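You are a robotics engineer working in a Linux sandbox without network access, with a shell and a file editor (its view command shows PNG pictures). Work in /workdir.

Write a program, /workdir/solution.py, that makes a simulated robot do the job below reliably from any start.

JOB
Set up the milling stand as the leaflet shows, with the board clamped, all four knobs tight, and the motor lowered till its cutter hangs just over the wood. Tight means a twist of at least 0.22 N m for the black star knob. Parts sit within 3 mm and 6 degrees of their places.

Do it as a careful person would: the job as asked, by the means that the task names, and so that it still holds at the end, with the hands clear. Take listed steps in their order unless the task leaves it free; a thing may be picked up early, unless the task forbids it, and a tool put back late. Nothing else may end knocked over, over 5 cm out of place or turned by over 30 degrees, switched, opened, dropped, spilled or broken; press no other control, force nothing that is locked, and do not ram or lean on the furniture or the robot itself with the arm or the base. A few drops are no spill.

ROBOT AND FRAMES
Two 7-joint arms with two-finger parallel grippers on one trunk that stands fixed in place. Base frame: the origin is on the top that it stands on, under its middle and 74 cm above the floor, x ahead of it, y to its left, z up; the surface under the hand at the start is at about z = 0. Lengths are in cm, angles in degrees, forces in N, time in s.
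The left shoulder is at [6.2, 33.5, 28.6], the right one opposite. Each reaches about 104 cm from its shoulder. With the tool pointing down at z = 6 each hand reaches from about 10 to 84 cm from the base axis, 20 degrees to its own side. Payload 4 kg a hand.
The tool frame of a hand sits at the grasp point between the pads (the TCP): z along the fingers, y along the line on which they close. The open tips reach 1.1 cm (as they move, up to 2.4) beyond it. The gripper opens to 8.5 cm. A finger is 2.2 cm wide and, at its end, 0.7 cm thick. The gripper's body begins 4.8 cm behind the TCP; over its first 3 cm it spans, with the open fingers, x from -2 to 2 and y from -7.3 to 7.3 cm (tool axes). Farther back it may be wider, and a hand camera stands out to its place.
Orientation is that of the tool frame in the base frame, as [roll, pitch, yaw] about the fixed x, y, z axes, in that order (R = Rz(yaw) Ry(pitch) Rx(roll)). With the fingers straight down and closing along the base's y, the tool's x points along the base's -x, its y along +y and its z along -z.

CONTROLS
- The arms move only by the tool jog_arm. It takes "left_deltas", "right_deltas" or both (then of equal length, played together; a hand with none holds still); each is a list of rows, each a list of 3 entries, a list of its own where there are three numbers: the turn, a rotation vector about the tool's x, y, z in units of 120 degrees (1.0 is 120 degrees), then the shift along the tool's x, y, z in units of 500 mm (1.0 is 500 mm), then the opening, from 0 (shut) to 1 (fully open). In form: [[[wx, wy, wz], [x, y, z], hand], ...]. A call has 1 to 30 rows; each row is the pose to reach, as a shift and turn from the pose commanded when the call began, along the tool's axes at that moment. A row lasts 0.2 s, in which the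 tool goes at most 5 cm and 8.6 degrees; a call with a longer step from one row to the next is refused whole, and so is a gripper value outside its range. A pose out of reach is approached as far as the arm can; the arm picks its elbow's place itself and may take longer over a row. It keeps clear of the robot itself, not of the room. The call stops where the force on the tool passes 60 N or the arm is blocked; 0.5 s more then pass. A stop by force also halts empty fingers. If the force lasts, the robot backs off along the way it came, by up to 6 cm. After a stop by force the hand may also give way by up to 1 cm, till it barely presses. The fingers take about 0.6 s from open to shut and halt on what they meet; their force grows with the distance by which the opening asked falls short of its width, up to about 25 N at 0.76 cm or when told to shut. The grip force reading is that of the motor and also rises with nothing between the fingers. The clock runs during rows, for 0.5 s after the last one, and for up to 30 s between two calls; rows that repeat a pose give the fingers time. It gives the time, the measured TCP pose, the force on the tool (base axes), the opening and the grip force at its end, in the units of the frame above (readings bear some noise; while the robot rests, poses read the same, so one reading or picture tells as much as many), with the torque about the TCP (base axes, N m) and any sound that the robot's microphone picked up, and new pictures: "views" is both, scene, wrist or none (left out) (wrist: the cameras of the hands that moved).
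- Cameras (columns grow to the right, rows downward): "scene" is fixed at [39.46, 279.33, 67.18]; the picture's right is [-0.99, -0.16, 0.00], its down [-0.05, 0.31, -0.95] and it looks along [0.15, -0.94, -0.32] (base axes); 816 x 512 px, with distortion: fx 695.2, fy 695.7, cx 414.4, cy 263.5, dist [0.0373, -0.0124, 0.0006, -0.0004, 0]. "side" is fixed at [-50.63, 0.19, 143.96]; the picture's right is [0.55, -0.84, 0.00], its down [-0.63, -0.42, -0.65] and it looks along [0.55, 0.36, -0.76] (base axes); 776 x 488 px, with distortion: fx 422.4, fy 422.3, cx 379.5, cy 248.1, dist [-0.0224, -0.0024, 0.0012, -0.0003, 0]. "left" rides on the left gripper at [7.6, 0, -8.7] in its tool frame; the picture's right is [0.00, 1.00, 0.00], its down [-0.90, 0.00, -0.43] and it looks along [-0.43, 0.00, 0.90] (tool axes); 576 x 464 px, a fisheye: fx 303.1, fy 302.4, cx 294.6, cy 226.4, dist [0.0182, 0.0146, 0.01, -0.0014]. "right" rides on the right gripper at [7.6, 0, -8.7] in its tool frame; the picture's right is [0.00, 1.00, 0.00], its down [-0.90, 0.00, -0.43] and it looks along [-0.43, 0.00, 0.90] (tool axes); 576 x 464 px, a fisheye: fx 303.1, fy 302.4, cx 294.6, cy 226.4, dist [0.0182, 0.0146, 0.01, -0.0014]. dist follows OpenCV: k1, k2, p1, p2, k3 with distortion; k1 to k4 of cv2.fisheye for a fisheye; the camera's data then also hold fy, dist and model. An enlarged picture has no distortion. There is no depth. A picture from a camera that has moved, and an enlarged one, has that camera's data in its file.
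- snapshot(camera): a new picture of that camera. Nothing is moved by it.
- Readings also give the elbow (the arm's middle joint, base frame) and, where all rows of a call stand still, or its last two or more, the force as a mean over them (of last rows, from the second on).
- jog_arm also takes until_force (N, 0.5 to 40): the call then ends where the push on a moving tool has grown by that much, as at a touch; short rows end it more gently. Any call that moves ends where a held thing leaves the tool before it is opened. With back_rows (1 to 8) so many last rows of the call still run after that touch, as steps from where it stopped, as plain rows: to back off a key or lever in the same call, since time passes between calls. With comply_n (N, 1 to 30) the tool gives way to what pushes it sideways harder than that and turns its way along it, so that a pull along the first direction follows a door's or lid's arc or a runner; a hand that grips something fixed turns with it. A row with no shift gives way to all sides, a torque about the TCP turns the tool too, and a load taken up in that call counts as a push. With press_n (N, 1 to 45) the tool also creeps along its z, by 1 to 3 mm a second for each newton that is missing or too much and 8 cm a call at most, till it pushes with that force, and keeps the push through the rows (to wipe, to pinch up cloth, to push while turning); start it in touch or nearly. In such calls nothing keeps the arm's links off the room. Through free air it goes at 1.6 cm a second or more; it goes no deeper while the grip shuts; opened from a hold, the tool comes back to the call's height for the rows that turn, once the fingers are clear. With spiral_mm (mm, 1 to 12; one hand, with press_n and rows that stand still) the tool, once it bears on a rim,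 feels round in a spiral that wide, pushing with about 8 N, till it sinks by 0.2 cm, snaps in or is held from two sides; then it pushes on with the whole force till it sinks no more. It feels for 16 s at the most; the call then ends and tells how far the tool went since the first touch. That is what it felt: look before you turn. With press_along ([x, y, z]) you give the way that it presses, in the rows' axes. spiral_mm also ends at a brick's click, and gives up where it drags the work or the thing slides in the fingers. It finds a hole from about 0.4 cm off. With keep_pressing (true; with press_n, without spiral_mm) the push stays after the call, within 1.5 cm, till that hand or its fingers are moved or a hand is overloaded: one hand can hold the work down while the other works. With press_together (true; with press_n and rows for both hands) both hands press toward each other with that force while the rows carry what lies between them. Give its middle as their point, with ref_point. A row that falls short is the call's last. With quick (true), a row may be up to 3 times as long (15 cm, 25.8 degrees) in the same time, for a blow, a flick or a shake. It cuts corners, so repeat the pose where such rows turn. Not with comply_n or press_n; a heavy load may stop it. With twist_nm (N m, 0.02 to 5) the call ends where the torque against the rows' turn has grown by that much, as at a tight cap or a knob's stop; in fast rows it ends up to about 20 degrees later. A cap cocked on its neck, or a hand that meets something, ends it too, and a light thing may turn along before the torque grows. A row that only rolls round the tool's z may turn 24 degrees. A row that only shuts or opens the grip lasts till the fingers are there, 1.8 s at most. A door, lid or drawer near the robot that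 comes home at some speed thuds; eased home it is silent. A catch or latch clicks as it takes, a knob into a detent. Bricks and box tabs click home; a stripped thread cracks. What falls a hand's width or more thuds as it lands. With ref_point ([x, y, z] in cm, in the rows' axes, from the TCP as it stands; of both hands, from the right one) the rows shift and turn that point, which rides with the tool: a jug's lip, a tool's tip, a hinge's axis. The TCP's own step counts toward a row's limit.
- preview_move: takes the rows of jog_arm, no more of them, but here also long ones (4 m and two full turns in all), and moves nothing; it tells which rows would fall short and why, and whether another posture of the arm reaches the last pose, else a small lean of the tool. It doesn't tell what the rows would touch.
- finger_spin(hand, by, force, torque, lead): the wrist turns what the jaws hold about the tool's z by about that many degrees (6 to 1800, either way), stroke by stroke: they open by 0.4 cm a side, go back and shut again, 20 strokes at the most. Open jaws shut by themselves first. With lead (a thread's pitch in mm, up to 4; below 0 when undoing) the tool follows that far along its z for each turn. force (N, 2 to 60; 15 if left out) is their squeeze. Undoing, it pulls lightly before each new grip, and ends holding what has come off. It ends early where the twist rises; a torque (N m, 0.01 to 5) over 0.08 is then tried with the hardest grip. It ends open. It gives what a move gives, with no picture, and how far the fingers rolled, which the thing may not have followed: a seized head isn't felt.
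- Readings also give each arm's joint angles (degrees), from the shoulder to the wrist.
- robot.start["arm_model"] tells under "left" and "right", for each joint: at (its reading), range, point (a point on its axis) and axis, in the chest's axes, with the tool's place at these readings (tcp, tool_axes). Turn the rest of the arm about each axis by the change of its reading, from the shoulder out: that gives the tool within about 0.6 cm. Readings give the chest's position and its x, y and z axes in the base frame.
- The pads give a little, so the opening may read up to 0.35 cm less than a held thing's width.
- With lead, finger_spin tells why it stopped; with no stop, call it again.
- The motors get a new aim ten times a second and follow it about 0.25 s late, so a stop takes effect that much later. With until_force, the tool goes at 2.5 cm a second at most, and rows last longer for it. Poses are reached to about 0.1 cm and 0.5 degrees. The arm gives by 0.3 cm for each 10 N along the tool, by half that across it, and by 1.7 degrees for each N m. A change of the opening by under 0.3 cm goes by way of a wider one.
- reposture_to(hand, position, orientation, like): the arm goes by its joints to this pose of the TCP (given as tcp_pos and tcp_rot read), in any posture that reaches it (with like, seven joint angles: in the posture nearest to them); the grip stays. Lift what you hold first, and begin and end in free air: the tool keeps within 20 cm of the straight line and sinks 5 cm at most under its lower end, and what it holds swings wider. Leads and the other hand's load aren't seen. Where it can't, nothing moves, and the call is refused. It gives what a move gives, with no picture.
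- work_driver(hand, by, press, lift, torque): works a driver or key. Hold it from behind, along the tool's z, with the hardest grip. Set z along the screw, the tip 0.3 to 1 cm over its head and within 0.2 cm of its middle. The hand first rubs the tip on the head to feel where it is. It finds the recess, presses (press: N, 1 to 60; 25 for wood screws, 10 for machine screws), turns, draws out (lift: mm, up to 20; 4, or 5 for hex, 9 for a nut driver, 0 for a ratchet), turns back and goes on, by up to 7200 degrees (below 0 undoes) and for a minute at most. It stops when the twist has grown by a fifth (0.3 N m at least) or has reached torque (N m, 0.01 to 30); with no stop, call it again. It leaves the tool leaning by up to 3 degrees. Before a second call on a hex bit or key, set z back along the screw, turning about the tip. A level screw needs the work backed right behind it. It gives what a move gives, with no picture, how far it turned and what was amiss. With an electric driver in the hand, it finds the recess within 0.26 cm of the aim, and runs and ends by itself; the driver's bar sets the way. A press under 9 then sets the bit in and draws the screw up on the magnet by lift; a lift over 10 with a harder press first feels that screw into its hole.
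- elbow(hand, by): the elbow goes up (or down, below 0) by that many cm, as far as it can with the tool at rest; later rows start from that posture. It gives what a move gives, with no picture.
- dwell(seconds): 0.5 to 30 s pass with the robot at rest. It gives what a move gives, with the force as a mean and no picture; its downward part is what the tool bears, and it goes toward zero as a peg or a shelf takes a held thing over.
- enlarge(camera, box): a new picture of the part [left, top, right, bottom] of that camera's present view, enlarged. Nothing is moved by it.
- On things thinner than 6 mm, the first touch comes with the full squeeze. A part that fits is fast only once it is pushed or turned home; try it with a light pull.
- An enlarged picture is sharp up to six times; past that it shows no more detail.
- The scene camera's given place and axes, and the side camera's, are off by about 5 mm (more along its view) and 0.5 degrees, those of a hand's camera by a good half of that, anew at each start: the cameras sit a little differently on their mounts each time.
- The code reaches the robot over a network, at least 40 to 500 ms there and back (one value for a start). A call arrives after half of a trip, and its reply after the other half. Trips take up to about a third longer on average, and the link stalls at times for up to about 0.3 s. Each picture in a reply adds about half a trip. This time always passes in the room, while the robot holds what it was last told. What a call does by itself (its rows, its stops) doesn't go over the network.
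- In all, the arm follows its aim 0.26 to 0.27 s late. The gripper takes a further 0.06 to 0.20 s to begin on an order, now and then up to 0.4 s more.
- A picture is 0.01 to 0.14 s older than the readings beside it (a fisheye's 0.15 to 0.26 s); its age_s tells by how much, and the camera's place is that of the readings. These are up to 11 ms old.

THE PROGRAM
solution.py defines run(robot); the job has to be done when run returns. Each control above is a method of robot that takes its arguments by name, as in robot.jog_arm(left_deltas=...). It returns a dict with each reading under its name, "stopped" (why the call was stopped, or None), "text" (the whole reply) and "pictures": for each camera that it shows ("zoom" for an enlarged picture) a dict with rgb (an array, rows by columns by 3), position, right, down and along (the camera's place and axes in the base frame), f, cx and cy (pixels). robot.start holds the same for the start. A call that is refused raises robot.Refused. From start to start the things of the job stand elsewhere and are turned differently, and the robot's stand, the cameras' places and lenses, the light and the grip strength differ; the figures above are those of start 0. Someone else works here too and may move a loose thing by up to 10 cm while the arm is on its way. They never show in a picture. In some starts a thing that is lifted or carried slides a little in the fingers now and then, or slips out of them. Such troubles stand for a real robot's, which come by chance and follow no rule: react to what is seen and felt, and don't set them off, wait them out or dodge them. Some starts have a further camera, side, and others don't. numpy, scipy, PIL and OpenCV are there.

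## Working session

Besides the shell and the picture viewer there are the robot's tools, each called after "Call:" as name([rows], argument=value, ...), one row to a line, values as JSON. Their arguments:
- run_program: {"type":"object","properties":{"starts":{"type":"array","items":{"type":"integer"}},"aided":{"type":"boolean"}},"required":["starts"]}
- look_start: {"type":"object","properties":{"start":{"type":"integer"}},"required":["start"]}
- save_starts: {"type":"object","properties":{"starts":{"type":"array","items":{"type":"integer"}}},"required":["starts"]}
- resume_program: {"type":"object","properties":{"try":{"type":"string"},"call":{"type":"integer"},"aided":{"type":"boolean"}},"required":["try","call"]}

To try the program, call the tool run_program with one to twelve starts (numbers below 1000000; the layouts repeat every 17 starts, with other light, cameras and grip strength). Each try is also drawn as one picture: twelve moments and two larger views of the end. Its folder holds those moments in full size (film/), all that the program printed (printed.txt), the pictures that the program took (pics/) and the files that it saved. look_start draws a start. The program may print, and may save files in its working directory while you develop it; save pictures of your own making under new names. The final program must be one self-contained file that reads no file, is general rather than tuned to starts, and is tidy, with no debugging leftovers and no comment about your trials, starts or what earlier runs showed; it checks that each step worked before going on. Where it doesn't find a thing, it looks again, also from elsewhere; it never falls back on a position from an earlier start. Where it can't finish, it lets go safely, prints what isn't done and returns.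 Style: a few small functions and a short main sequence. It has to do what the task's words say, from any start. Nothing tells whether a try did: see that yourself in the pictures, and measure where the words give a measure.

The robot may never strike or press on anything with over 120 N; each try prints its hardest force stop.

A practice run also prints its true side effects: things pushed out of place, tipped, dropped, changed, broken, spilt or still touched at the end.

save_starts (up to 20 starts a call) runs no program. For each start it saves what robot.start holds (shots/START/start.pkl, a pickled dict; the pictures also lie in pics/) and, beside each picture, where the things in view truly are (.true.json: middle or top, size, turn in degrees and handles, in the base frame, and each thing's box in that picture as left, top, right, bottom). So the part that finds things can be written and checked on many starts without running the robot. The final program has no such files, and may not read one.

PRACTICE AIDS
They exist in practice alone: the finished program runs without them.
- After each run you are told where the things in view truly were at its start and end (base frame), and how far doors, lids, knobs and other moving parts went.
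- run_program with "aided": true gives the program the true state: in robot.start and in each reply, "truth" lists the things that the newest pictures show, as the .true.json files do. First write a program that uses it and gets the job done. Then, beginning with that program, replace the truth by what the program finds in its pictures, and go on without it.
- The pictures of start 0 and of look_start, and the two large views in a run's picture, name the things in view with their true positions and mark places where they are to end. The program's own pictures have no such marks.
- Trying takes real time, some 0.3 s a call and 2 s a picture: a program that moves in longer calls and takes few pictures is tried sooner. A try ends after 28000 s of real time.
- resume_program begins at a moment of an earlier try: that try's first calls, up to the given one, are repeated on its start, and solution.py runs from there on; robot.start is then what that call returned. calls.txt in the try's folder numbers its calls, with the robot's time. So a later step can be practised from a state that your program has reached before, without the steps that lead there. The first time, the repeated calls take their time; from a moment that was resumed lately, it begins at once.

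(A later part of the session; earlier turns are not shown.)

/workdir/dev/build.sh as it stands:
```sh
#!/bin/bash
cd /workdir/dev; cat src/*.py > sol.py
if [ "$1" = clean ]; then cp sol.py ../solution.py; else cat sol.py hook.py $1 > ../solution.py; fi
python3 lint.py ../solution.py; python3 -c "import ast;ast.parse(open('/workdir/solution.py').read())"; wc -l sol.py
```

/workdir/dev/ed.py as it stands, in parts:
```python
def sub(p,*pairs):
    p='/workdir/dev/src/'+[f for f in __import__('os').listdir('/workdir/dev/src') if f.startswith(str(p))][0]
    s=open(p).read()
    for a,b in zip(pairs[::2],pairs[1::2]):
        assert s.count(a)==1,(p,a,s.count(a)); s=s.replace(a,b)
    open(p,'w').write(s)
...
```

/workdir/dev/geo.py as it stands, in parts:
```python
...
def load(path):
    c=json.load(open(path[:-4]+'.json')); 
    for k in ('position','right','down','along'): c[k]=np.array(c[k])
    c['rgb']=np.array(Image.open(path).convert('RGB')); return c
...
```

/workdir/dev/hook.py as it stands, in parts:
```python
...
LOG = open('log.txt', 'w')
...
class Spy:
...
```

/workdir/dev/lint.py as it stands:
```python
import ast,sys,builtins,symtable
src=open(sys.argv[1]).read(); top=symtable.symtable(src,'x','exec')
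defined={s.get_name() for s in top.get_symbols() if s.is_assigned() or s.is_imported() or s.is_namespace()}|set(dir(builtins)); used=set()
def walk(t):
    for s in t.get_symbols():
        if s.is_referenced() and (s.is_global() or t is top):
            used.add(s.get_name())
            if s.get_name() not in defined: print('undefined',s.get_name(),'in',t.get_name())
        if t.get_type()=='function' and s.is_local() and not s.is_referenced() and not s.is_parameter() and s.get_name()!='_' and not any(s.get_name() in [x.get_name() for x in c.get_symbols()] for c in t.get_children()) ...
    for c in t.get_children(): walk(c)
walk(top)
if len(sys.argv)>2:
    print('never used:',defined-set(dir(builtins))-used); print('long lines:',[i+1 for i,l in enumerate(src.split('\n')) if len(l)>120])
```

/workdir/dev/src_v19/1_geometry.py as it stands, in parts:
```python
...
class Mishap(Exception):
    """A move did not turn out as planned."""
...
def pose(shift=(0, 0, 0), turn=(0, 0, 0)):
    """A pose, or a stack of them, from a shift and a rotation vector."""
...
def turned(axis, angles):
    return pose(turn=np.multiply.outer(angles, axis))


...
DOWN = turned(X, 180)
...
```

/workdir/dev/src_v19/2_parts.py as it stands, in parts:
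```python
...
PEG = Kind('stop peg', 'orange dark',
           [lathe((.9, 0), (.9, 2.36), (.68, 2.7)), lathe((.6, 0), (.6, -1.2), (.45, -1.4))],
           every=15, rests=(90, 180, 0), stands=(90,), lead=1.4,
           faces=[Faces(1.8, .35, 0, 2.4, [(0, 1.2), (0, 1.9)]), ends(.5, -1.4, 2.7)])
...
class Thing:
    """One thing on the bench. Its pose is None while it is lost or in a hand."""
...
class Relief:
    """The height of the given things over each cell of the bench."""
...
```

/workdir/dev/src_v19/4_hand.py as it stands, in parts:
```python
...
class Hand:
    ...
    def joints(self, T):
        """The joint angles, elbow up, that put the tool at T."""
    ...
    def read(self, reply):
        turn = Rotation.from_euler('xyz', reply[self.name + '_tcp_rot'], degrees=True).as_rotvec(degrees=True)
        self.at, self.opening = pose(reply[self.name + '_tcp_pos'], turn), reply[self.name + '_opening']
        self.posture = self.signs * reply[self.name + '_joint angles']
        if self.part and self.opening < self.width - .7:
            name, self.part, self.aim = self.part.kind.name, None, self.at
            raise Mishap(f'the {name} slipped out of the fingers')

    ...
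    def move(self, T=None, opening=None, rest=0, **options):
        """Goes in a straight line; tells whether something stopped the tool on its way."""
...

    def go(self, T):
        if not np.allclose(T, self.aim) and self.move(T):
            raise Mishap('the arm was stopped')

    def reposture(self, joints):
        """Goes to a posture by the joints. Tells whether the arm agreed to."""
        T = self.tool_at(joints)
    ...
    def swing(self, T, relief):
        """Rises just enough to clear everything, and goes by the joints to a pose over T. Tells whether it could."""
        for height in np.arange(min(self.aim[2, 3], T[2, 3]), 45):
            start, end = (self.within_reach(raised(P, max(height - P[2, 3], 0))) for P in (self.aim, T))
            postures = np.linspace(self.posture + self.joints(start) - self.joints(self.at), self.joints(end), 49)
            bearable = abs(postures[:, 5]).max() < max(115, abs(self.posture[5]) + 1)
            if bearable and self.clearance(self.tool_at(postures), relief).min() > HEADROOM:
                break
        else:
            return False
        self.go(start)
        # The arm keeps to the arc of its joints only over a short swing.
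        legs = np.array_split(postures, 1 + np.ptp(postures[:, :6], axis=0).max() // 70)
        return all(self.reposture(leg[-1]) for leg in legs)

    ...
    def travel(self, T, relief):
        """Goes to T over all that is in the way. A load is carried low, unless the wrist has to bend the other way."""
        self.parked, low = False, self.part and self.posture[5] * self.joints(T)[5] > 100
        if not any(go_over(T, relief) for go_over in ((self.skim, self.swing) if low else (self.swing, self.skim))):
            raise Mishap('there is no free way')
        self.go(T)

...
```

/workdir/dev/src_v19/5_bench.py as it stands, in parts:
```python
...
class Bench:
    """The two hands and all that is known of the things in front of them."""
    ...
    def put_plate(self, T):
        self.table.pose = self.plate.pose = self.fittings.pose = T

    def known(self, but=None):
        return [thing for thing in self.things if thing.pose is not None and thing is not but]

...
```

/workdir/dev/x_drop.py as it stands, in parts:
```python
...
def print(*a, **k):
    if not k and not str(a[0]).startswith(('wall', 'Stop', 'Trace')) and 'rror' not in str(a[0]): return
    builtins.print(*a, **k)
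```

```bash
cd /workdir/dev; awk 'NR>=480 && NR<=800' ../runs/020_start3010/log.txt | grep -v "^# check\|MISHAP the arm\|^# search hard" | cut -c1-250 | sed -e 's/F \[.*\] w/w/' | sed -n 1,36p; echo; for s in 1002 1011 1005; do echo == $s; grep -n -B3 -A3 "REFUSED" ../runs/019_start$s/log.txt | grep -v "# check" | cut -c1-280| sed -e 's/F \[.*\] w/w/' | head -24; done; echo == 1011; grep -n -B4 -A2 "arm was stopped" ../runs/019_start1011/log.txt | grep -v "# check" | cut -c1-280| sed -e 's/F \[.*\] w/w/' | head -24
```

```text
120 292s l jog  [33.29, 14.09, 12.96] [179.1, 44.4, -119.6] w 8.52 [105, 52, 62, 113, 175, -54, -105]
121 295s l jog  [33.29, 14.09, 12.96] [179.1, 44.4, -119.6] w 8.52 [105, 52, 62, 113, 175, -54, -105]
122 298s l jog  [33.29, 14.09, 12.96] [179.1, 44.4, -119.6] w 8.52 [105, 52, 62, 113, 175, -54, -105]
123 300s l jog  [33.29, 14.09, 12.96] [179.1, 44.4, -119.6] w 8.52 [105, 52, 62, 113, 175, -54, -105]
!! MISHAP the hardwood board is not to be seen
124 303s l jog  [33.29, 14.09, 12.96] [179.1, 44.4, -119.6] w 8.52 [105, 52, 62, 113, 175, -54, -105]
125 304s l jog  [33.29, 14.09, 12.96] [179.1, 44.4, -119.6] w 8.52 [105, 52, 62, 113, 175, -54, -105]
126 view left f 237.7
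127 view right f 237.7
128 306s l jog  [33.29, 14.09, 12.96] [179.1, 44.4, -119.6] w 8.52 [105, 52, 62, 113, 175, -54, -105]
129 309s l jog  [33.29, 14.09, 12.96] [179.1, 44.4, -119.6] w 8.52 [105, 52, 62, 113, 175, -54, -105]
130 314s l rep  [33.65, -16.6, 13.8] [-157.2, -24.7, -91.0] w 8.52 [95, 35, 41, 112, 118, -13, -102]
131 318s l rep  [39.22, -12.87, 26.32] [172.1, -45.2, -14.3] w 8.52 [86, 20, 22, 110, 57, 25, -98]
132 322s l rep  [13.72, 1.03, 26.99] [180.0, -0.1, 19.8] w 8.52 [76, 5, 0, 108, 0, 66, -96]
133 view left f 237.7
134 335s l rep  [11.34, 13.12, 27.0] [-179.8, 0.2, -160.0] w 8.52 [75, -11, 0, 123, 0, 67, 84]
135 view left f 237.7
# search motor bridge 0.34 [41.65, -19.18, 0.89] hd -91.5 lean 20.5 err [0.03, 0.32, 0.84] true yaw -90.0 tilt 0 (4.1s)
136 345s l rep  [23.07, -7.04, 29.85] [179.8, 0.1, -159.9] w 8.52 [67, 18, 0, 86, 0, 75, 93]
137 347s l rep  [38.19, -20.56, 22.41] [179.8, 0.1, -160.0] w 8.52 [59, 48, 0, 48, 0, 84, 101]
138 view left f 237.7
139 348s l jog  [38.17, -20.57, 26.42] [-180.0, 0.1, -160.0] w 8.52 [59, 47, 0, 41, 0, 90, 101]
140 352s l rep  [53.85, 39.82, 34.92] [180.0, -0.1, -42.4] w 8.52 [-7, 23, 0, 68, 0, 87, 51]
141 356s l rep  [14.1, 63.28, 36.97] [179.8, -0.1, 75.2] w 8.52 [-67, 0, 8, 95, 0, 84, 0]
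142 360s r rep  [45.65, -17.75, 22.4] [-180.0, 0.1, 19.8] w 8.55 [20, 20, 0, 97, 0, 62, -1]
143 view right f 237.7
144 366s r rep  [38.86, -16.63, 22.44] [179.8, 0.2, 140.0] w 8.55 [23, 13, -3, 107, 1, 58, 112]
145 view right f 237.7
# search motor bridge 0.62 [41.96, -19.57, 0.0] hd 90.5 lean 0.0 err [0.06, -0.07, 0.0] true yaw -90.0 tilt 0 (7.0s)
146 376s r rep  [18.38, 19.95, 26.94] [-179.7, 0.0, 160.0] w 8.55 [77, 34, 1, 66, 0, 80, 83]
147 view right f 237.7
148 387s r rep  [48.45, -12.27, 31.88] [-179.8, -0.4, 81.5] w 8.55 [25, 22, 0, 76, 0, 81, 56]
149 390s r rep  [41.92, -49.32, 35.2] [-179.9, 0.1, 3.3] w 8.55 [-22, 11, 3, 85, 0, 83, 28]
150 393s r rep  [14.08, -63.23, 36.94] [180.0, -0.1, -74.8] w 8.55 [-62, 0, 12, 95, 0, 84, 0]
151 398s l rep  [20.06, 40.7, 27.0] [-180.0, 0.0, -60.0] w 8.52 [-27, -19, 1, 128, 0, 70, 88]
152 view left f 237.7

== 1002
408-240 view right f 649.5
409-241 670s r rep  [-7.09, 20.78, 10.27] [179.9, 0.1, 139.8] w 8.53 [104, 44, 0, 79, 0, 56, 36]
410-242 view right f 650.2
411:243 reposture_to REFUSED it found no way there; nothing moved {'position': [-7.1, 15.6, 10.2], 'like': [105.1, 38.7, -0.0, 91.4, -0.0, 49.9, 114.9], 'orientation': [180.0, 0.0, -140.0]}
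412-244 675s r jog  [-7.2, 15.63, 10.28] [179.9, 0.2, -140.2] w 8.53 [93, 40, -19, 90, 16, 51, 101]
413-245 view right f 650.2
414-# search star knob 0.94 [-4.06, 18.09, 2.45] hd 88.0 lean 180.0 err [0.04, -0.01, 0.03] true yaw 148.0 tilt 180 (1.5s)
415-# find_again  (50.7s)
416-# plan star knob right cost 72.1 tilt 60 at [-5.4 18.1  2.2] grip [0.  1.3 0.2] w 4 to [28.53, -16.01, 1.4] hd 0.0 lean 75.0 (3.7s)
417:246 reposture_to REFUSED it found no way there; nothing moved {'position': [-5.4, 18.1, 10.2], 'like': [126.3, 68.4, -0.0, 57.5, 43.4, 98.2, -140.0], 'orientation': [180.0, -60.0, -2.0]}
418-247 685s r jog  [-5.31, 14.1, 10.23] [174.2, 20.3, 141.2] w 8.53 [99, 49, -24, 79, 32, 75, 9]
419-248 689s r jog  [-3.61, 15.88, 10.14] [139.1, -8.0, 70.4] w 8.53 [99, 65, -45, 68, 60, 102, -81]
420-249 692s r jog  [-4.43, 17.43, 10.16] [147.8, -45.2, 36.6] w 8.53 [104, 74, -52, 60, 76, 117, -128]
== 1011
== 1005
468-279 765s l jog  [28.48, -18.56, 10.85] [-180.0, -45.0, -90.1] w 4.92 [27, 44, -35, 119, 19, -14, 22]
469-280 767s l jog  [28.47, -18.53, 10.8] [-179.9, -45.0, -90.1] w 8.53 [27, 44, -35, 120, 19, -14, 22]
470-# plan star knob left cost 3.1 tilt 0 at [ 28.5 -20.    3.7] grip [0.  0.  3.7] w 3.45 to seat (0.4s)
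471:281 reposture_to REFUSED it found no way there; nothing moved {'position': [28.5, -20.0, 11.7], 'like': [67.0, 45.7, 0.0, 73.5, 0.0, 60.8, -7.0], 'orientation': [-180.0, -0.0, -60.0]}
472-282 771s l jog  [28.46, -20.02, 11.56] [-179.8, 0.1, -60.0] w 8.53 [77, 46, 19, 73, -15, 62, 4]
473-283 view left f 237.7
== 1011
148-89 254s l jog  [20.14, 68.07, 2.69] [-179.6, 45.1, 150.5] w 4.87 [-59, 72, 62, 104, 106, -104, -174]
149-90 255s l jog  [20.25, 68.06, 10.75] [180.0, 44.9, 149.8] w 4.87 [-54, 69, 76, 104, 110, -117, -175]
150-91 257s l jog  [20.22, 68.08, 10.72] [180.0, 45.0, 149.8] w 8.51 [-54, 69, 76, 104, 110, -117, -175]
151-92 258s l jog  [20.04, 67.86, 12.08] [179.4, 45.1, 149.4] w 8.51 [-54, 67, 76, 104, 112, -117, -175]
152:!! MISHAP the arm was stopped
153-93 259s l jog  [19.96, 67.72, 12.96] [178.8, 44.8, 149.0] w 8.51 [-54, 66, 77, 105, 113, -117, -175]
154:!! MISHAP the arm was stopped
155-94 view left f 237.7
156-95 view right f 237.7
--
177-# search star knob 0.38 [20.89, 67.72, -0.18] hd 4.4 lean 29.1 err [0.49, -0.3, -0.51] true yaw 105.0 tilt 54 (4.1s)
178-96 266s l jog  [19.86, 67.58, 13.92] [178.8, 44.7, 148.9] w 8.51 [-54, 65, 78, 105, 114, -117, -175]
179:!! MISHAP the arm was stopped
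180-97 267s l jog  [19.78, 67.42, 14.8] [178.0, 44.9, 148.4] w 8.51 [-54, 63, 77, 105, 115, -117, -175]
181:!! MISHAP the arm was stopped
182-98 268s l jog  [19.65, 67.26, 15.75] [177.4, 44.9, 147.4] w 8.51 [-54, 62, 78, 105, 116, -117, -175]
183:!! MISHAP the arm was stopped
184-# search star knob 0.38 [20.89, 67.72, -0.18] hd 4.4 lean 29.1 err [0.49, -0.3, -0.51] true yaw 105.0 tilt 54 (5.2s)
185-99 273s l jog  [19.54, 67.16, 16.37] [177.3, 44.9, 147.4] w 8.51 [-54, 61, 78, 105, 117, -118, -175]
186:!! MISHAP the arm was stopped
--
207-# search star knob 0.38 [20.89, 67.72, -0.18] hd 4.4 lean 29.1 err [0.49, -0.3, -0.51] true yaw 105.0 tilt 54 (4.4s)
208-100 279s l jog  [19.46, 66.97, 17.16] [176.7, 45.0, 146.9] w 8.51 [-54, 60, 79, 105, 117, -118, -175]
209:!! MISHAP the arm was stopped
```

```bash
cd /workdir/dev; cat ed.py; python3 - <<'E'
from ed import *
sub(4, '''    def go(self, T):
        if not np.allclose(T, self.aim) and self.move(T):
            raise Mishap('the arm was stopped')
''', '''    def go(self, T):
        """Goes straight to T. If it can't, the shoulder lifts the arm, which also frees a wrist that is at its stop."""
        if not np.allclose(T, self.aim) and self.move(T):
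            self.reposture(self.posture - (0, 15, 0, 0, 0, 0, 0))
            raise Mishap('the arm was stopped')
''', '''        self.go(start)
        # The arm''', '''        self.go(start)
        if start[2, 3] > before + .1 and abs(self.posture - postures[0]).max() > 40:
            return self.swing(T, relief)
        # The arm''')
E
grep -n "def swing" -A18 src/4_hand.py; sed -n 88,104p ../runs/020_start3010/calls.txt | cut -c1-200
```

```text
def sub(p,*pairs):
    p='/workdir/dev/src/'+[f for f in __import__('os').listdir('/workdir/dev/src') if f.startswith(str(p))][0]
    s=open(p).read()
    for a,b in zip(pairs[::2],pairs[1::2]):
        assert s.count(a)==1,(p,a,s.count(a)); s=s.replace(a,b)
    open(p,'w').write(s)
def func(p,name,new):
    import re
    p='/workdir/dev/src/'+[f for f in __import__('os').listdir('/workdir/dev/src') if f.startswith(str(p))][0]
    s=open(p).read(); m=re.search(r'^( *)def '+name+r'\(',s,re.M); ind=m[1]
    e=re.search(r'\n+(?= {0,%d}\S)|\n*\Z'%len(ind),s[m.end():]); 
    open(p,'w').write(s[:m.start()]+new.strip('\n')+s[m.end()+e.start():])
119:    def swing(self, T, relief):
120-        """Rises just enough to clear everything, and goes by the joints to a pose over T. Tells whether it could."""
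121-        for height in np.arange(min(self.aim[2, 3], T[2, 3]), 45):
122-            start, end = (self.within_reach(raised(P, max(height - P[2, 3], 0))) for P in (self.aim, T))
123-            postures = np.linspace(self.posture + self.joints(start) - self.joints(self.at), self.joints(end), 49)
124-            bearable = abs(postures[:, 5]).max() < max(115, abs(self.posture[5]) + 1)
125-            if bearable and self.clearance(self.tool_at(postures), relief).min() > HEADROOM:
126-                break
127-        else:
128-            return False
129-        self.go(start)
130-        if start[2, 3] > before + .1 and abs(self.posture - postures[0]).max() > 40:
131-            return self.swing(T, relief)
132-        # The arm keeps to the arc of its joints only over a short swing.
133-        legs = np.array_split(postures, 1 + np.ptp(postures[:, :6], axis=0).max() // 70)
134-        return all(self.reposture(leg[-1]) for leg in legs)
135-
136-    def skim(self, T, relief):
137-        """Goes to a pose over T as low as the things allow, by a way between the joints' arc and the straight line.
88 228.3 s jog_arm
89 230.5 s jog_arm
90 232.7 s jog_arm
91 234.5 s jog_arm
92 235.7 s jog_arm
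93 237.4 s jog_arm
94 241.2 s jog_arm
95 244.8 s jog_arm
96 248.4 s jog_arm
97 250.2 s jog_arm
98 251.2 s jog_arm
99 253.0 s jog_arm
100 253.9 s jog_arm
101 254.7 s jog_arm
102 254.8 s enlarge
103 255.0 s enlarge
104 258.2 s jog_arm
```

```bash
cd /workdir/dev; python3 - <<'E'
from ed import *
sub(4, "if start[2, 3] > before + .1 and abs(self.posture", "if abs(self.posture", "self.joints(start) - self.joints(self.at), self.joints(end), 49)", "self.joints(start) - self.joints(self.aim), self.joints(end), 49)")
E
cat > x_stuck.py <<'E'


def run(robot):
    start = dict(robot.start)
    start['pictures'] = {n: robot.snapshot(camera=n)['pictures'][n] for n in ('left', 'right')}
    r = Spy(robot); r.start = start
    b = Bench(r)
    d = pickle.load(open('/workdir/dev/stuck.pkl', 'rb')) if False else None
    b.put_plate(pose((30.5, 20, 0))); b.things.remove(b.unseen)
    hand = b.hands[0]
    held = hand.opening < 3
    if held:
        hand.asked = 0
        hand.part, hand.width, hand.hold = Thing(PEG), hand.opening, np.eye(4)
        T = pose((33.3, 14.1, 12)) @ pose(turn=Rotation.from_euler('xyz', [179.1, 44.4, -119.6], degrees=True).as_rotvec(degrees=True))
    else:
        T = pose((30, 20, 25)) @ turned(Z, 180) @ DOWN
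    for _ in range(4):
        try:
            b.hands[0].travel(T, Relief(b.known())); print('arrived', hand.posture); break
        except b.troubles as t: print(t)
    LOG.flush(); print(open('log.txt').read())
E
./build.sh x_stuck.py; awk '{ if (length($0) > 120) print FILENAME": "FNR }' src/*.py
```

```text
unused half in jaws
unused side in jaws
unused body in grips
unused costs in grips
unused nearest in __init__
unused reach in fit
unused reach in judge
unused top in hunches
unused points in guesses
unused half in genexpr
unused room in plan_drag
unused d in run
1271 sol.py
```

Call:
resume_program(try="020_start3010", call=99)

```text
start 3010: the program ran to its end; ended at 257 s after 10 calls; force stops 0; side effects: none; picture: runs/021_start3010/film.png
truly, at the start (base frame, cm): orange stop peg middle [49.2, 45.4, 3.1], turned -92.0 degrees; orange stop peg middle [53.8, 45.2, 3.1], turned -92.0 degrees; orange stop peg middle [49.3, 50.0, 3.1], turned -92.0 degrees; orange stop peg middle [53.9, 49.8, 3.1], turned -92.0 degrees; pale packing board middle [32.8, 53.2, 0.9], turned -93.0 degrees; dark hardwood board middle [15.4, 55.0, 1.0], turned -108.0 degrees; black heel post middle [49.4, 54.6, 4.1], turned -92.0 degrees; blue strap clamp middle [52.1, 61.8, 0.6], turned -12.0 degrees; red depth sleeve middle [24.1, -21.3, 3.9], turned -119.0 degrees; black heel post middle [54.0, 54.4, 4.1], turned -92.0 degrees; blue strap clamp middle [38.8, 72.3, 0.6], turned 6.0 degrees; red depth sleeve middle [32.6, -21.7, 3.9], turned -75.0 degrees; motor bridge middle [41.9, -19.5, 0.8], turned -90.0 degrees; milling motor middle [54.5, -8.5, 9.4], turned -118.0 degrees; black star knob middle [17.0, -5.6, 1.2], turned 97.0 degrees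; black star knob middle [23.9, -8.1, 1.2], turned 90.0 degrees
truly, at the end (base frame, cm): orange stop peg middle [49.2, 45.4, 3.1], turned -92.0 degrees; orange stop peg middle [53.8, 45.3, 3.1], turned -92.0 degrees; orange stop peg middle [30.7, 18.9, 2.9], turned 2.0 degrees; orange stop peg middle [53.9, 49.9, 3.1], turned -92.0 degrees; pale packing board middle [32.8, 53.2, 0.9], turned -93.0 degrees; dark hardwood board middle [15.4, 55.0, 1.0], turned -108.0 degrees; black heel post middle [49.5, 54.6, 4.1], turned -92.0 degrees; blue strap clamp middle [52.1, 61.8, 0.6], turned -12.0 degrees; red depth sleeve middle [24.1, -21.3, 3.9], turned -119.0 degrees; black heel post middle [54.1, 54.5, 4.1], turned -92.0 degrees; blue strap clamp middle [38.8, 72.3, 0.6], turned 6.0 degrees; red depth sleeve middle [32.6, -21.7, 3.9], turned -75.0 degrees; motor bridge middle [41.9, -19.5, 0.8], turned -90.0 degrees; milling motor middle [54.5, -8.5, 9.4], turned -118.0 degrees; black star knob middle [17.0, -5.6, 1.2], turned 97.0 degrees; black star knob middle [23.9, -8.1, 1.2], turned 90.0 degrees
the arm was stopped
the arm was stopped
the arm was stopped
the arm was stopped
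1 254s l jog  [33.36, 14.09, 13.57] [178.6, 44.4, -119.7] F [-0.2, -0.7, -0.8] M [-0.01, 0.02, -0.01] w 8.5 [104, 52, 63, 112, 175, -55, -104]
2 reposture_to REFUSED it found no way there; nothing moved {'position': [32.1, 11.6, 17.7], 'like': [104.9, 37.1, 63.0, 112.7, 175.9, -55.4, -104.9], 'orientation': [-176.9, 29.7, -117.2]}
!! MISHAP the arm was stopped
3 255s l jog  [33.36, 14.09, 13.57] [178.6, 44.4, -119.7] F [0.2, 0.3, 0.8] M [-0.03, 0.01, -0.01] w 8.5 [104, 52, 63, 112, 175, -55, -104]
4 reposture_to REFUSED it found no way there; nothing moved {'position': [32.1, 11.6, 17.7], 'like': [104.9, 37.1, 63.0, 112.7, 175.9, -55.4, -104.9], 'orientation': [-176.9, 29.7, -117.2]}
!! MISHAP the arm was stopped
5 256s l jog  [33.36, 14.09, 13.57] [178.6, 44.4, -119.7] F [0.4, 0.8, 0.6] M [0.02, 0.01, 0.0] w 8.5 [104, 52, 63, 112, 175, -55, -104]
6 reposture_to REFUSED it found no way there; nothing moved {'position': [32.1, 11.6, 17.7], 'like': [104.9, 37.1, 63.0, 112.7, 175.9, -55.4, -104.9], 'orientation': [-176.9, 29.7, -117.2]}
!! MISHAP the arm was stopped
7 257s l jog  [33.36, 14.09, 13.57] [178.6, 44.4, -119.7] F [0.5, -0.7, 0.1] M [0.02, 0.02, -0.01] w 8.5 [104, 52, 63, 112, 175, -55, -104]
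8 reposture_to REFUSED it found no way there; nothing moved {'position': [32.1, 11.6, 17.7], 'like': [104.9, 37.1, 63.0, 112.7, 175.9, -55.4, -104.9], 'orientation': [-176.9, 29.7, -117.2]}
!! MISHAP the arm was stopped
```

Call:
resume_program(try="020_start3010", call=92)

```text
start 3010: the program ran to its end; ended at 248 s after 7 calls; force stops 0; side effects: mill stop2 is still touched; picture: runs/022_start3010/film.png
truly, at the start (base frame, cm): orange stop peg middle [49.2, 45.4, 3.1], turned -92.0 degrees; orange stop peg middle [53.8, 45.2, 3.1], turned -92.0 degrees; orange stop peg middle [49.3, 50.0, 3.1], turned -92.0 degrees; orange stop peg middle [53.9, 49.8, 3.1], turned -92.0 degrees; pale packing board middle [32.8, 53.2, 0.9], turned -93.0 degrees; dark hardwood board middle [15.4, 55.0, 1.0], turned -108.0 degrees; black heel post middle [49.4, 54.6, 4.1], turned -92.0 degrees; blue strap clamp middle [52.1, 61.8, 0.6], turned -12.0 degrees; red depth sleeve middle [24.1, -21.3, 3.9], turned -119.0 degrees; black heel post middle [54.0, 54.4, 4.1], turned -92.0 degrees; blue strap clamp middle [38.8, 72.3, 0.6], turned 6.0 degrees; red depth sleeve middle [32.6, -21.7, 3.9], turned -75.0 degrees; motor bridge middle [41.9, -19.5, 0.8], turned -90.0 degrees; milling motor middle [54.5, -8.5, 9.4], turned -118.0 degrees; black star knob middle [17.0, -5.6, 1.2], turned 97.0 degrees; black star knob middle [23.9, -8.1, 1.2], turned 90.0 degrees
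truly, at the end (base frame, cm): orange stop peg middle [49.2, 45.4, 3.1], turned -92.0 degrees; orange stop peg middle [53.8, 45.3, 3.1], turned -92.0 degrees; orange stop peg middle [34.1, 15.7, 9.4], turned 27.0 degrees; orange stop peg middle [53.9, 49.9, 3.1], turned -92.0 degrees; pale packing board middle [32.8, 53.2, 0.9], turned -93.0 degrees; dark hardwood board middle [15.4, 55.0, 1.0], turned -108.0 degrees; black heel post middle [49.5, 54.6, 4.1], turned -92.0 degrees; blue strap clamp middle [52.1, 61.8, 0.6], turned -12.0 degrees; red depth sleeve middle [24.1, -21.3, 3.9], turned -119.0 degrees; black heel post middle [54.1, 54.5, 4.1], turned -92.0 degrees; blue strap clamp middle [38.8, 72.3, 0.6], turned 6.0 degrees; red depth sleeve middle [32.6, -21.7, 3.9], turned -75.0 degrees; motor bridge middle [41.9, -19.5, 0.8], turned -90.0 degrees; milling motor middle [55.8, -19.3, 9.4], turned -81.0 degrees; black star knob middle [17.0, -5.6, 1.2], turned 97.0 degrees; black star knob middle [23.9, -8.1, 1.2], turned 90.0 degrees
arrived [-65.2  38.7  -0.9 111.9  38.   66.1  25.8]
1 238s l jog  [21.87, 70.57, 17.28] [-179.8, -44.9, 30.9] F [-0.6, -0.8, -0.4] M [0.02, 0.0, -0.04] w 1.76 [-98, 19, -2, 137, 90, -38, -33]
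2 241s l rep  [41.53, 63.23, 12.01] [-155.5, -16.2, -22.0] F [0.7, 0.2, -0.4] M [-0.01, 0.03, 0.03] w 1.76 [-39, 24, 3, 128, 70, -4, -10]
3 244s l rep  [50.07, 38.62, 12.28] [-155.1, 16.8, -63.5] F [-0.1, 2.9, 0.6] M [0.07, 0.0, 0.04] w 1.76 [12, 28, 1, 119, 54, 34, 9]
4 247s l rep  [33.3, 14.07, 17.11] [178.9, 44.6, -119.7] F [0.1, 0.0, 1.0] M [0.01, -0.02, 0.02] w 1.76 [64, 32, -1, 110, 36, 72, 31]
5 248s l jog  [33.2, 14.01, 12.0] [179.0, 44.6, -119.7] F [-0.5, -0.3, -0.2] M [-0.03, 0.04, 0.0] w 1.76 [65, 38, 0, 111, 38, 66, 25]
```

```bash
cd /workdir/dev; python3 - <<'E'
from ed import *
sub(4, "self.reposture(self.posture - (0, 15, 0, 0, 0, 0, 0))", "self.reposture(np.clip(self.posture - (0, 15, 0, 0, 0, 0, 0), -155, 155))")
E
./build.sh x_stuck.py | tail -1
```

```text
1271 sol.py
```

Call:
resume_program(try="020_start3010", call=99)

```text
start 3010: the program ran to its end; ended at 271 s after 7 calls; force stops 0; side effects: none; picture: runs/023_start3010/film.png
truly, at the start (base frame, cm): orange stop peg middle [49.2, 45.4, 3.1], turned -92.0 degrees; orange stop peg middle [53.8, 45.2, 3.1], turned -92.0 degrees; orange stop peg middle [49.3, 50.0, 3.1], turned -92.0 degrees; orange stop peg middle [53.9, 49.8, 3.1], turned -92.0 degrees; pale packing board middle [32.8, 53.2, 0.9], turned -93.0 degrees; dark hardwood board middle [15.4, 55.0, 1.0], turned -108.0 degrees; black heel post middle [49.4, 54.6, 4.1], turned -92.0 degrees; blue strap clamp middle [52.1, 61.8, 0.6], turned -12.0 degrees; red depth sleeve middle [24.1, -21.3, 3.9], turned -119.0 degrees; black heel post middle [54.0, 54.4, 4.1], turned -92.0 degrees; blue strap clamp middle [38.8, 72.3, 0.6], turned 6.0 degrees; red depth sleeve middle [32.6, -21.7, 3.9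], turned -75.0 degrees; motor bridge middle [41.9, -19.5, 0.8], turned -90.0 degrees; milling motor middle [54.5, -8.5, 9.4], turned -118.0 degrees; black star knob middle [17.0, -5.6, 1.2], turned 97.0 degrees; black star knob middle [23.9, -8.1, 1.2], turned 90.0 degrees
truly, at the end (base frame, cm): orange stop peg middle [49.2, 45.4, 3.1], turned -92.0 degrees; orange stop peg middle [30.7, 18.9, 2.9], turned 2.0 degrees; orange stop peg middle [53.9, 49.9, 3.1], turned -92.0 degrees; pale packing board middle [32.8, 53.2, 0.9], turned -93.0 degrees; dark hardwood board middle [15.4, 55.0, 1.0], turned -108.0 degrees; black heel post middle [49.5, 54.6, 4.1], turned -92.0 degrees; blue strap clamp middle [52.1, 61.8, 0.6], turned -12.0 degrees; red depth sleeve middle [24.1, -21.3, 3.9], turned -119.0 degrees; black heel post middle [54.1, 54.5, 4.1], turned -92.0 degrees; blue strap clamp middle [38.8, 72.3, 0.6], turned 6.0 degrees; red depth sleeve middle [32.6, -21.7, 3.9], turned -75.0 degrees; motor bridge middle [41.9, -19.5, 0.8], turned -90.0 degrees; milling motor middle [54.5, -8.5, 9.4], turned -118.0 degrees; black star knob middle [17.0, -5.6, 1.2], turned 97.0 degrees; black star knob middle [23.9, -8.1, 1.2], turned 90.0 degrees; black star knob middle [31.3, -4.3, 1.2], turned 116.0 degrees
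the arm was stopped
arrived [-39.7  -1.   11.4 118.9   0.2  62.  151.3]
1 254s l jog  [33.36, 14.09, 13.57] [178.6, 44.4, -119.7] F [0.0, -0.6, -0.2] M [0.0, 0.05, -0.03] w 8.5 [104, 52, 63, 112, 175, -55, -104]
2 256s l rep  [26.89, 4.74, 14.35] [-177.0, 12.5, -105.4] F [0.1, 0.4, 0.9] M [-0.05, 0.0, -0.01] w 8.5 [106, 35, 65, 114, 155, -55, -104]
!! MISHAP the arm was stopped
3 261s l rep  [44.44, -8.19, 23.04] [-139.2, 1.0, -136.7] F [0.5, 0.7, -0.5] M [-0.02, 0.02, 0.02] w 8.5 [79, 21, 41, 116, 107, -15, -21]
4 266s l rep  [53.62, 13.26, 28.04] [-150.5, 33.3, -135.4] F [-0.1, 0.0, 0.0] M [-0.02, 0.02, 0.0] w 8.5 [55, 10, 22, 117, 52, 22, 66]
5 271s l rep  [29.98, 19.95, 24.97] [-180.0, 0.0, -179.8] F [0.4, 0.2, -0.4] M [0.0, -0.04, -0.02] w 8.5 [39, -1, 11, 118, 0, 62, 151]
```

```bash
cd /workdir; ls; ls shots | head -50 | tr '\n' ' '; ls shots/1 shots/1/pics; ls runs/020_start3012 | head -20; cd dev; ./build.sh clean | tail -1; cmp sol.py ../solution.py; grep -n "print\|#" sol.py | cut -c1-170
```

```text
dev
pics
runs
shots
solution.py
start0
0 1 10 11 12 13 14 15 16 2 3 4 5 6 7 8 9 shots/1:
pics
start.pkl

shots/1/pics:
000_left.json
000_left.png
000_left.true.json
000_right.json
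000_right.png
000_right.true.json
000_scene.json
000_scene.png
000_scene.true.json
000_side.json
000_side.png
000_side.true.json
calls.txt
film
film.png
log.txt
pics
printed.txt
solution.py
v001.pkl
v002.pkl
v006.pkl
v008.pkl
v010.pkl
v014.pkl
v016.pkl
v018.pkl
v023.pkl
v025.pkl
v027.pkl
v031.pkl
v033.pkl
1271 sol.py
24:# ---------------------------------------------------------------- geometry
108:# ---------------------------------------------------------------- the gripper
137:# ---------------------------------------------------------------- the parts
140:# Two opposite faces, a width apart along the y of a frame. They span +-half in x and low to high in z.
141:# The spots are places (x, z) to grip them.
257:# The leaflet's steps, with the seats in the plate's frame. A knob's seat is where its thread takes hold.
285:def footprint(corners):
300:        for area, top in (footprint(solid.tobytes()) for thing in things for solid in thing.solids()):
319:# ---------------------------------------------------------------- vision
321:# Colours as log(red / green), log(blue / green) in white light. Black is told from grey by its brightness.
599:# ---------------------------------------------------------------- the arms
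730:        # The arm keeps to the arc of its joints only over a short swing.
790:# ---------------------------------------------------------------- knowing the bench
792:# Where to look from: a spot in the plate's frame and the turn of the wrist.
962:# ---------------------------------------------------------------- planning
1059:# ---------------------------------------------------------------- the steps
1245:            print(f'{kind.name}: {trouble}')
1258:            print(f'Withdrawing: {trouble}')
1270:        print(f'Stopped: {trouble}. Not done:', ', '.join(kind.name for kind, _ in steps))
```

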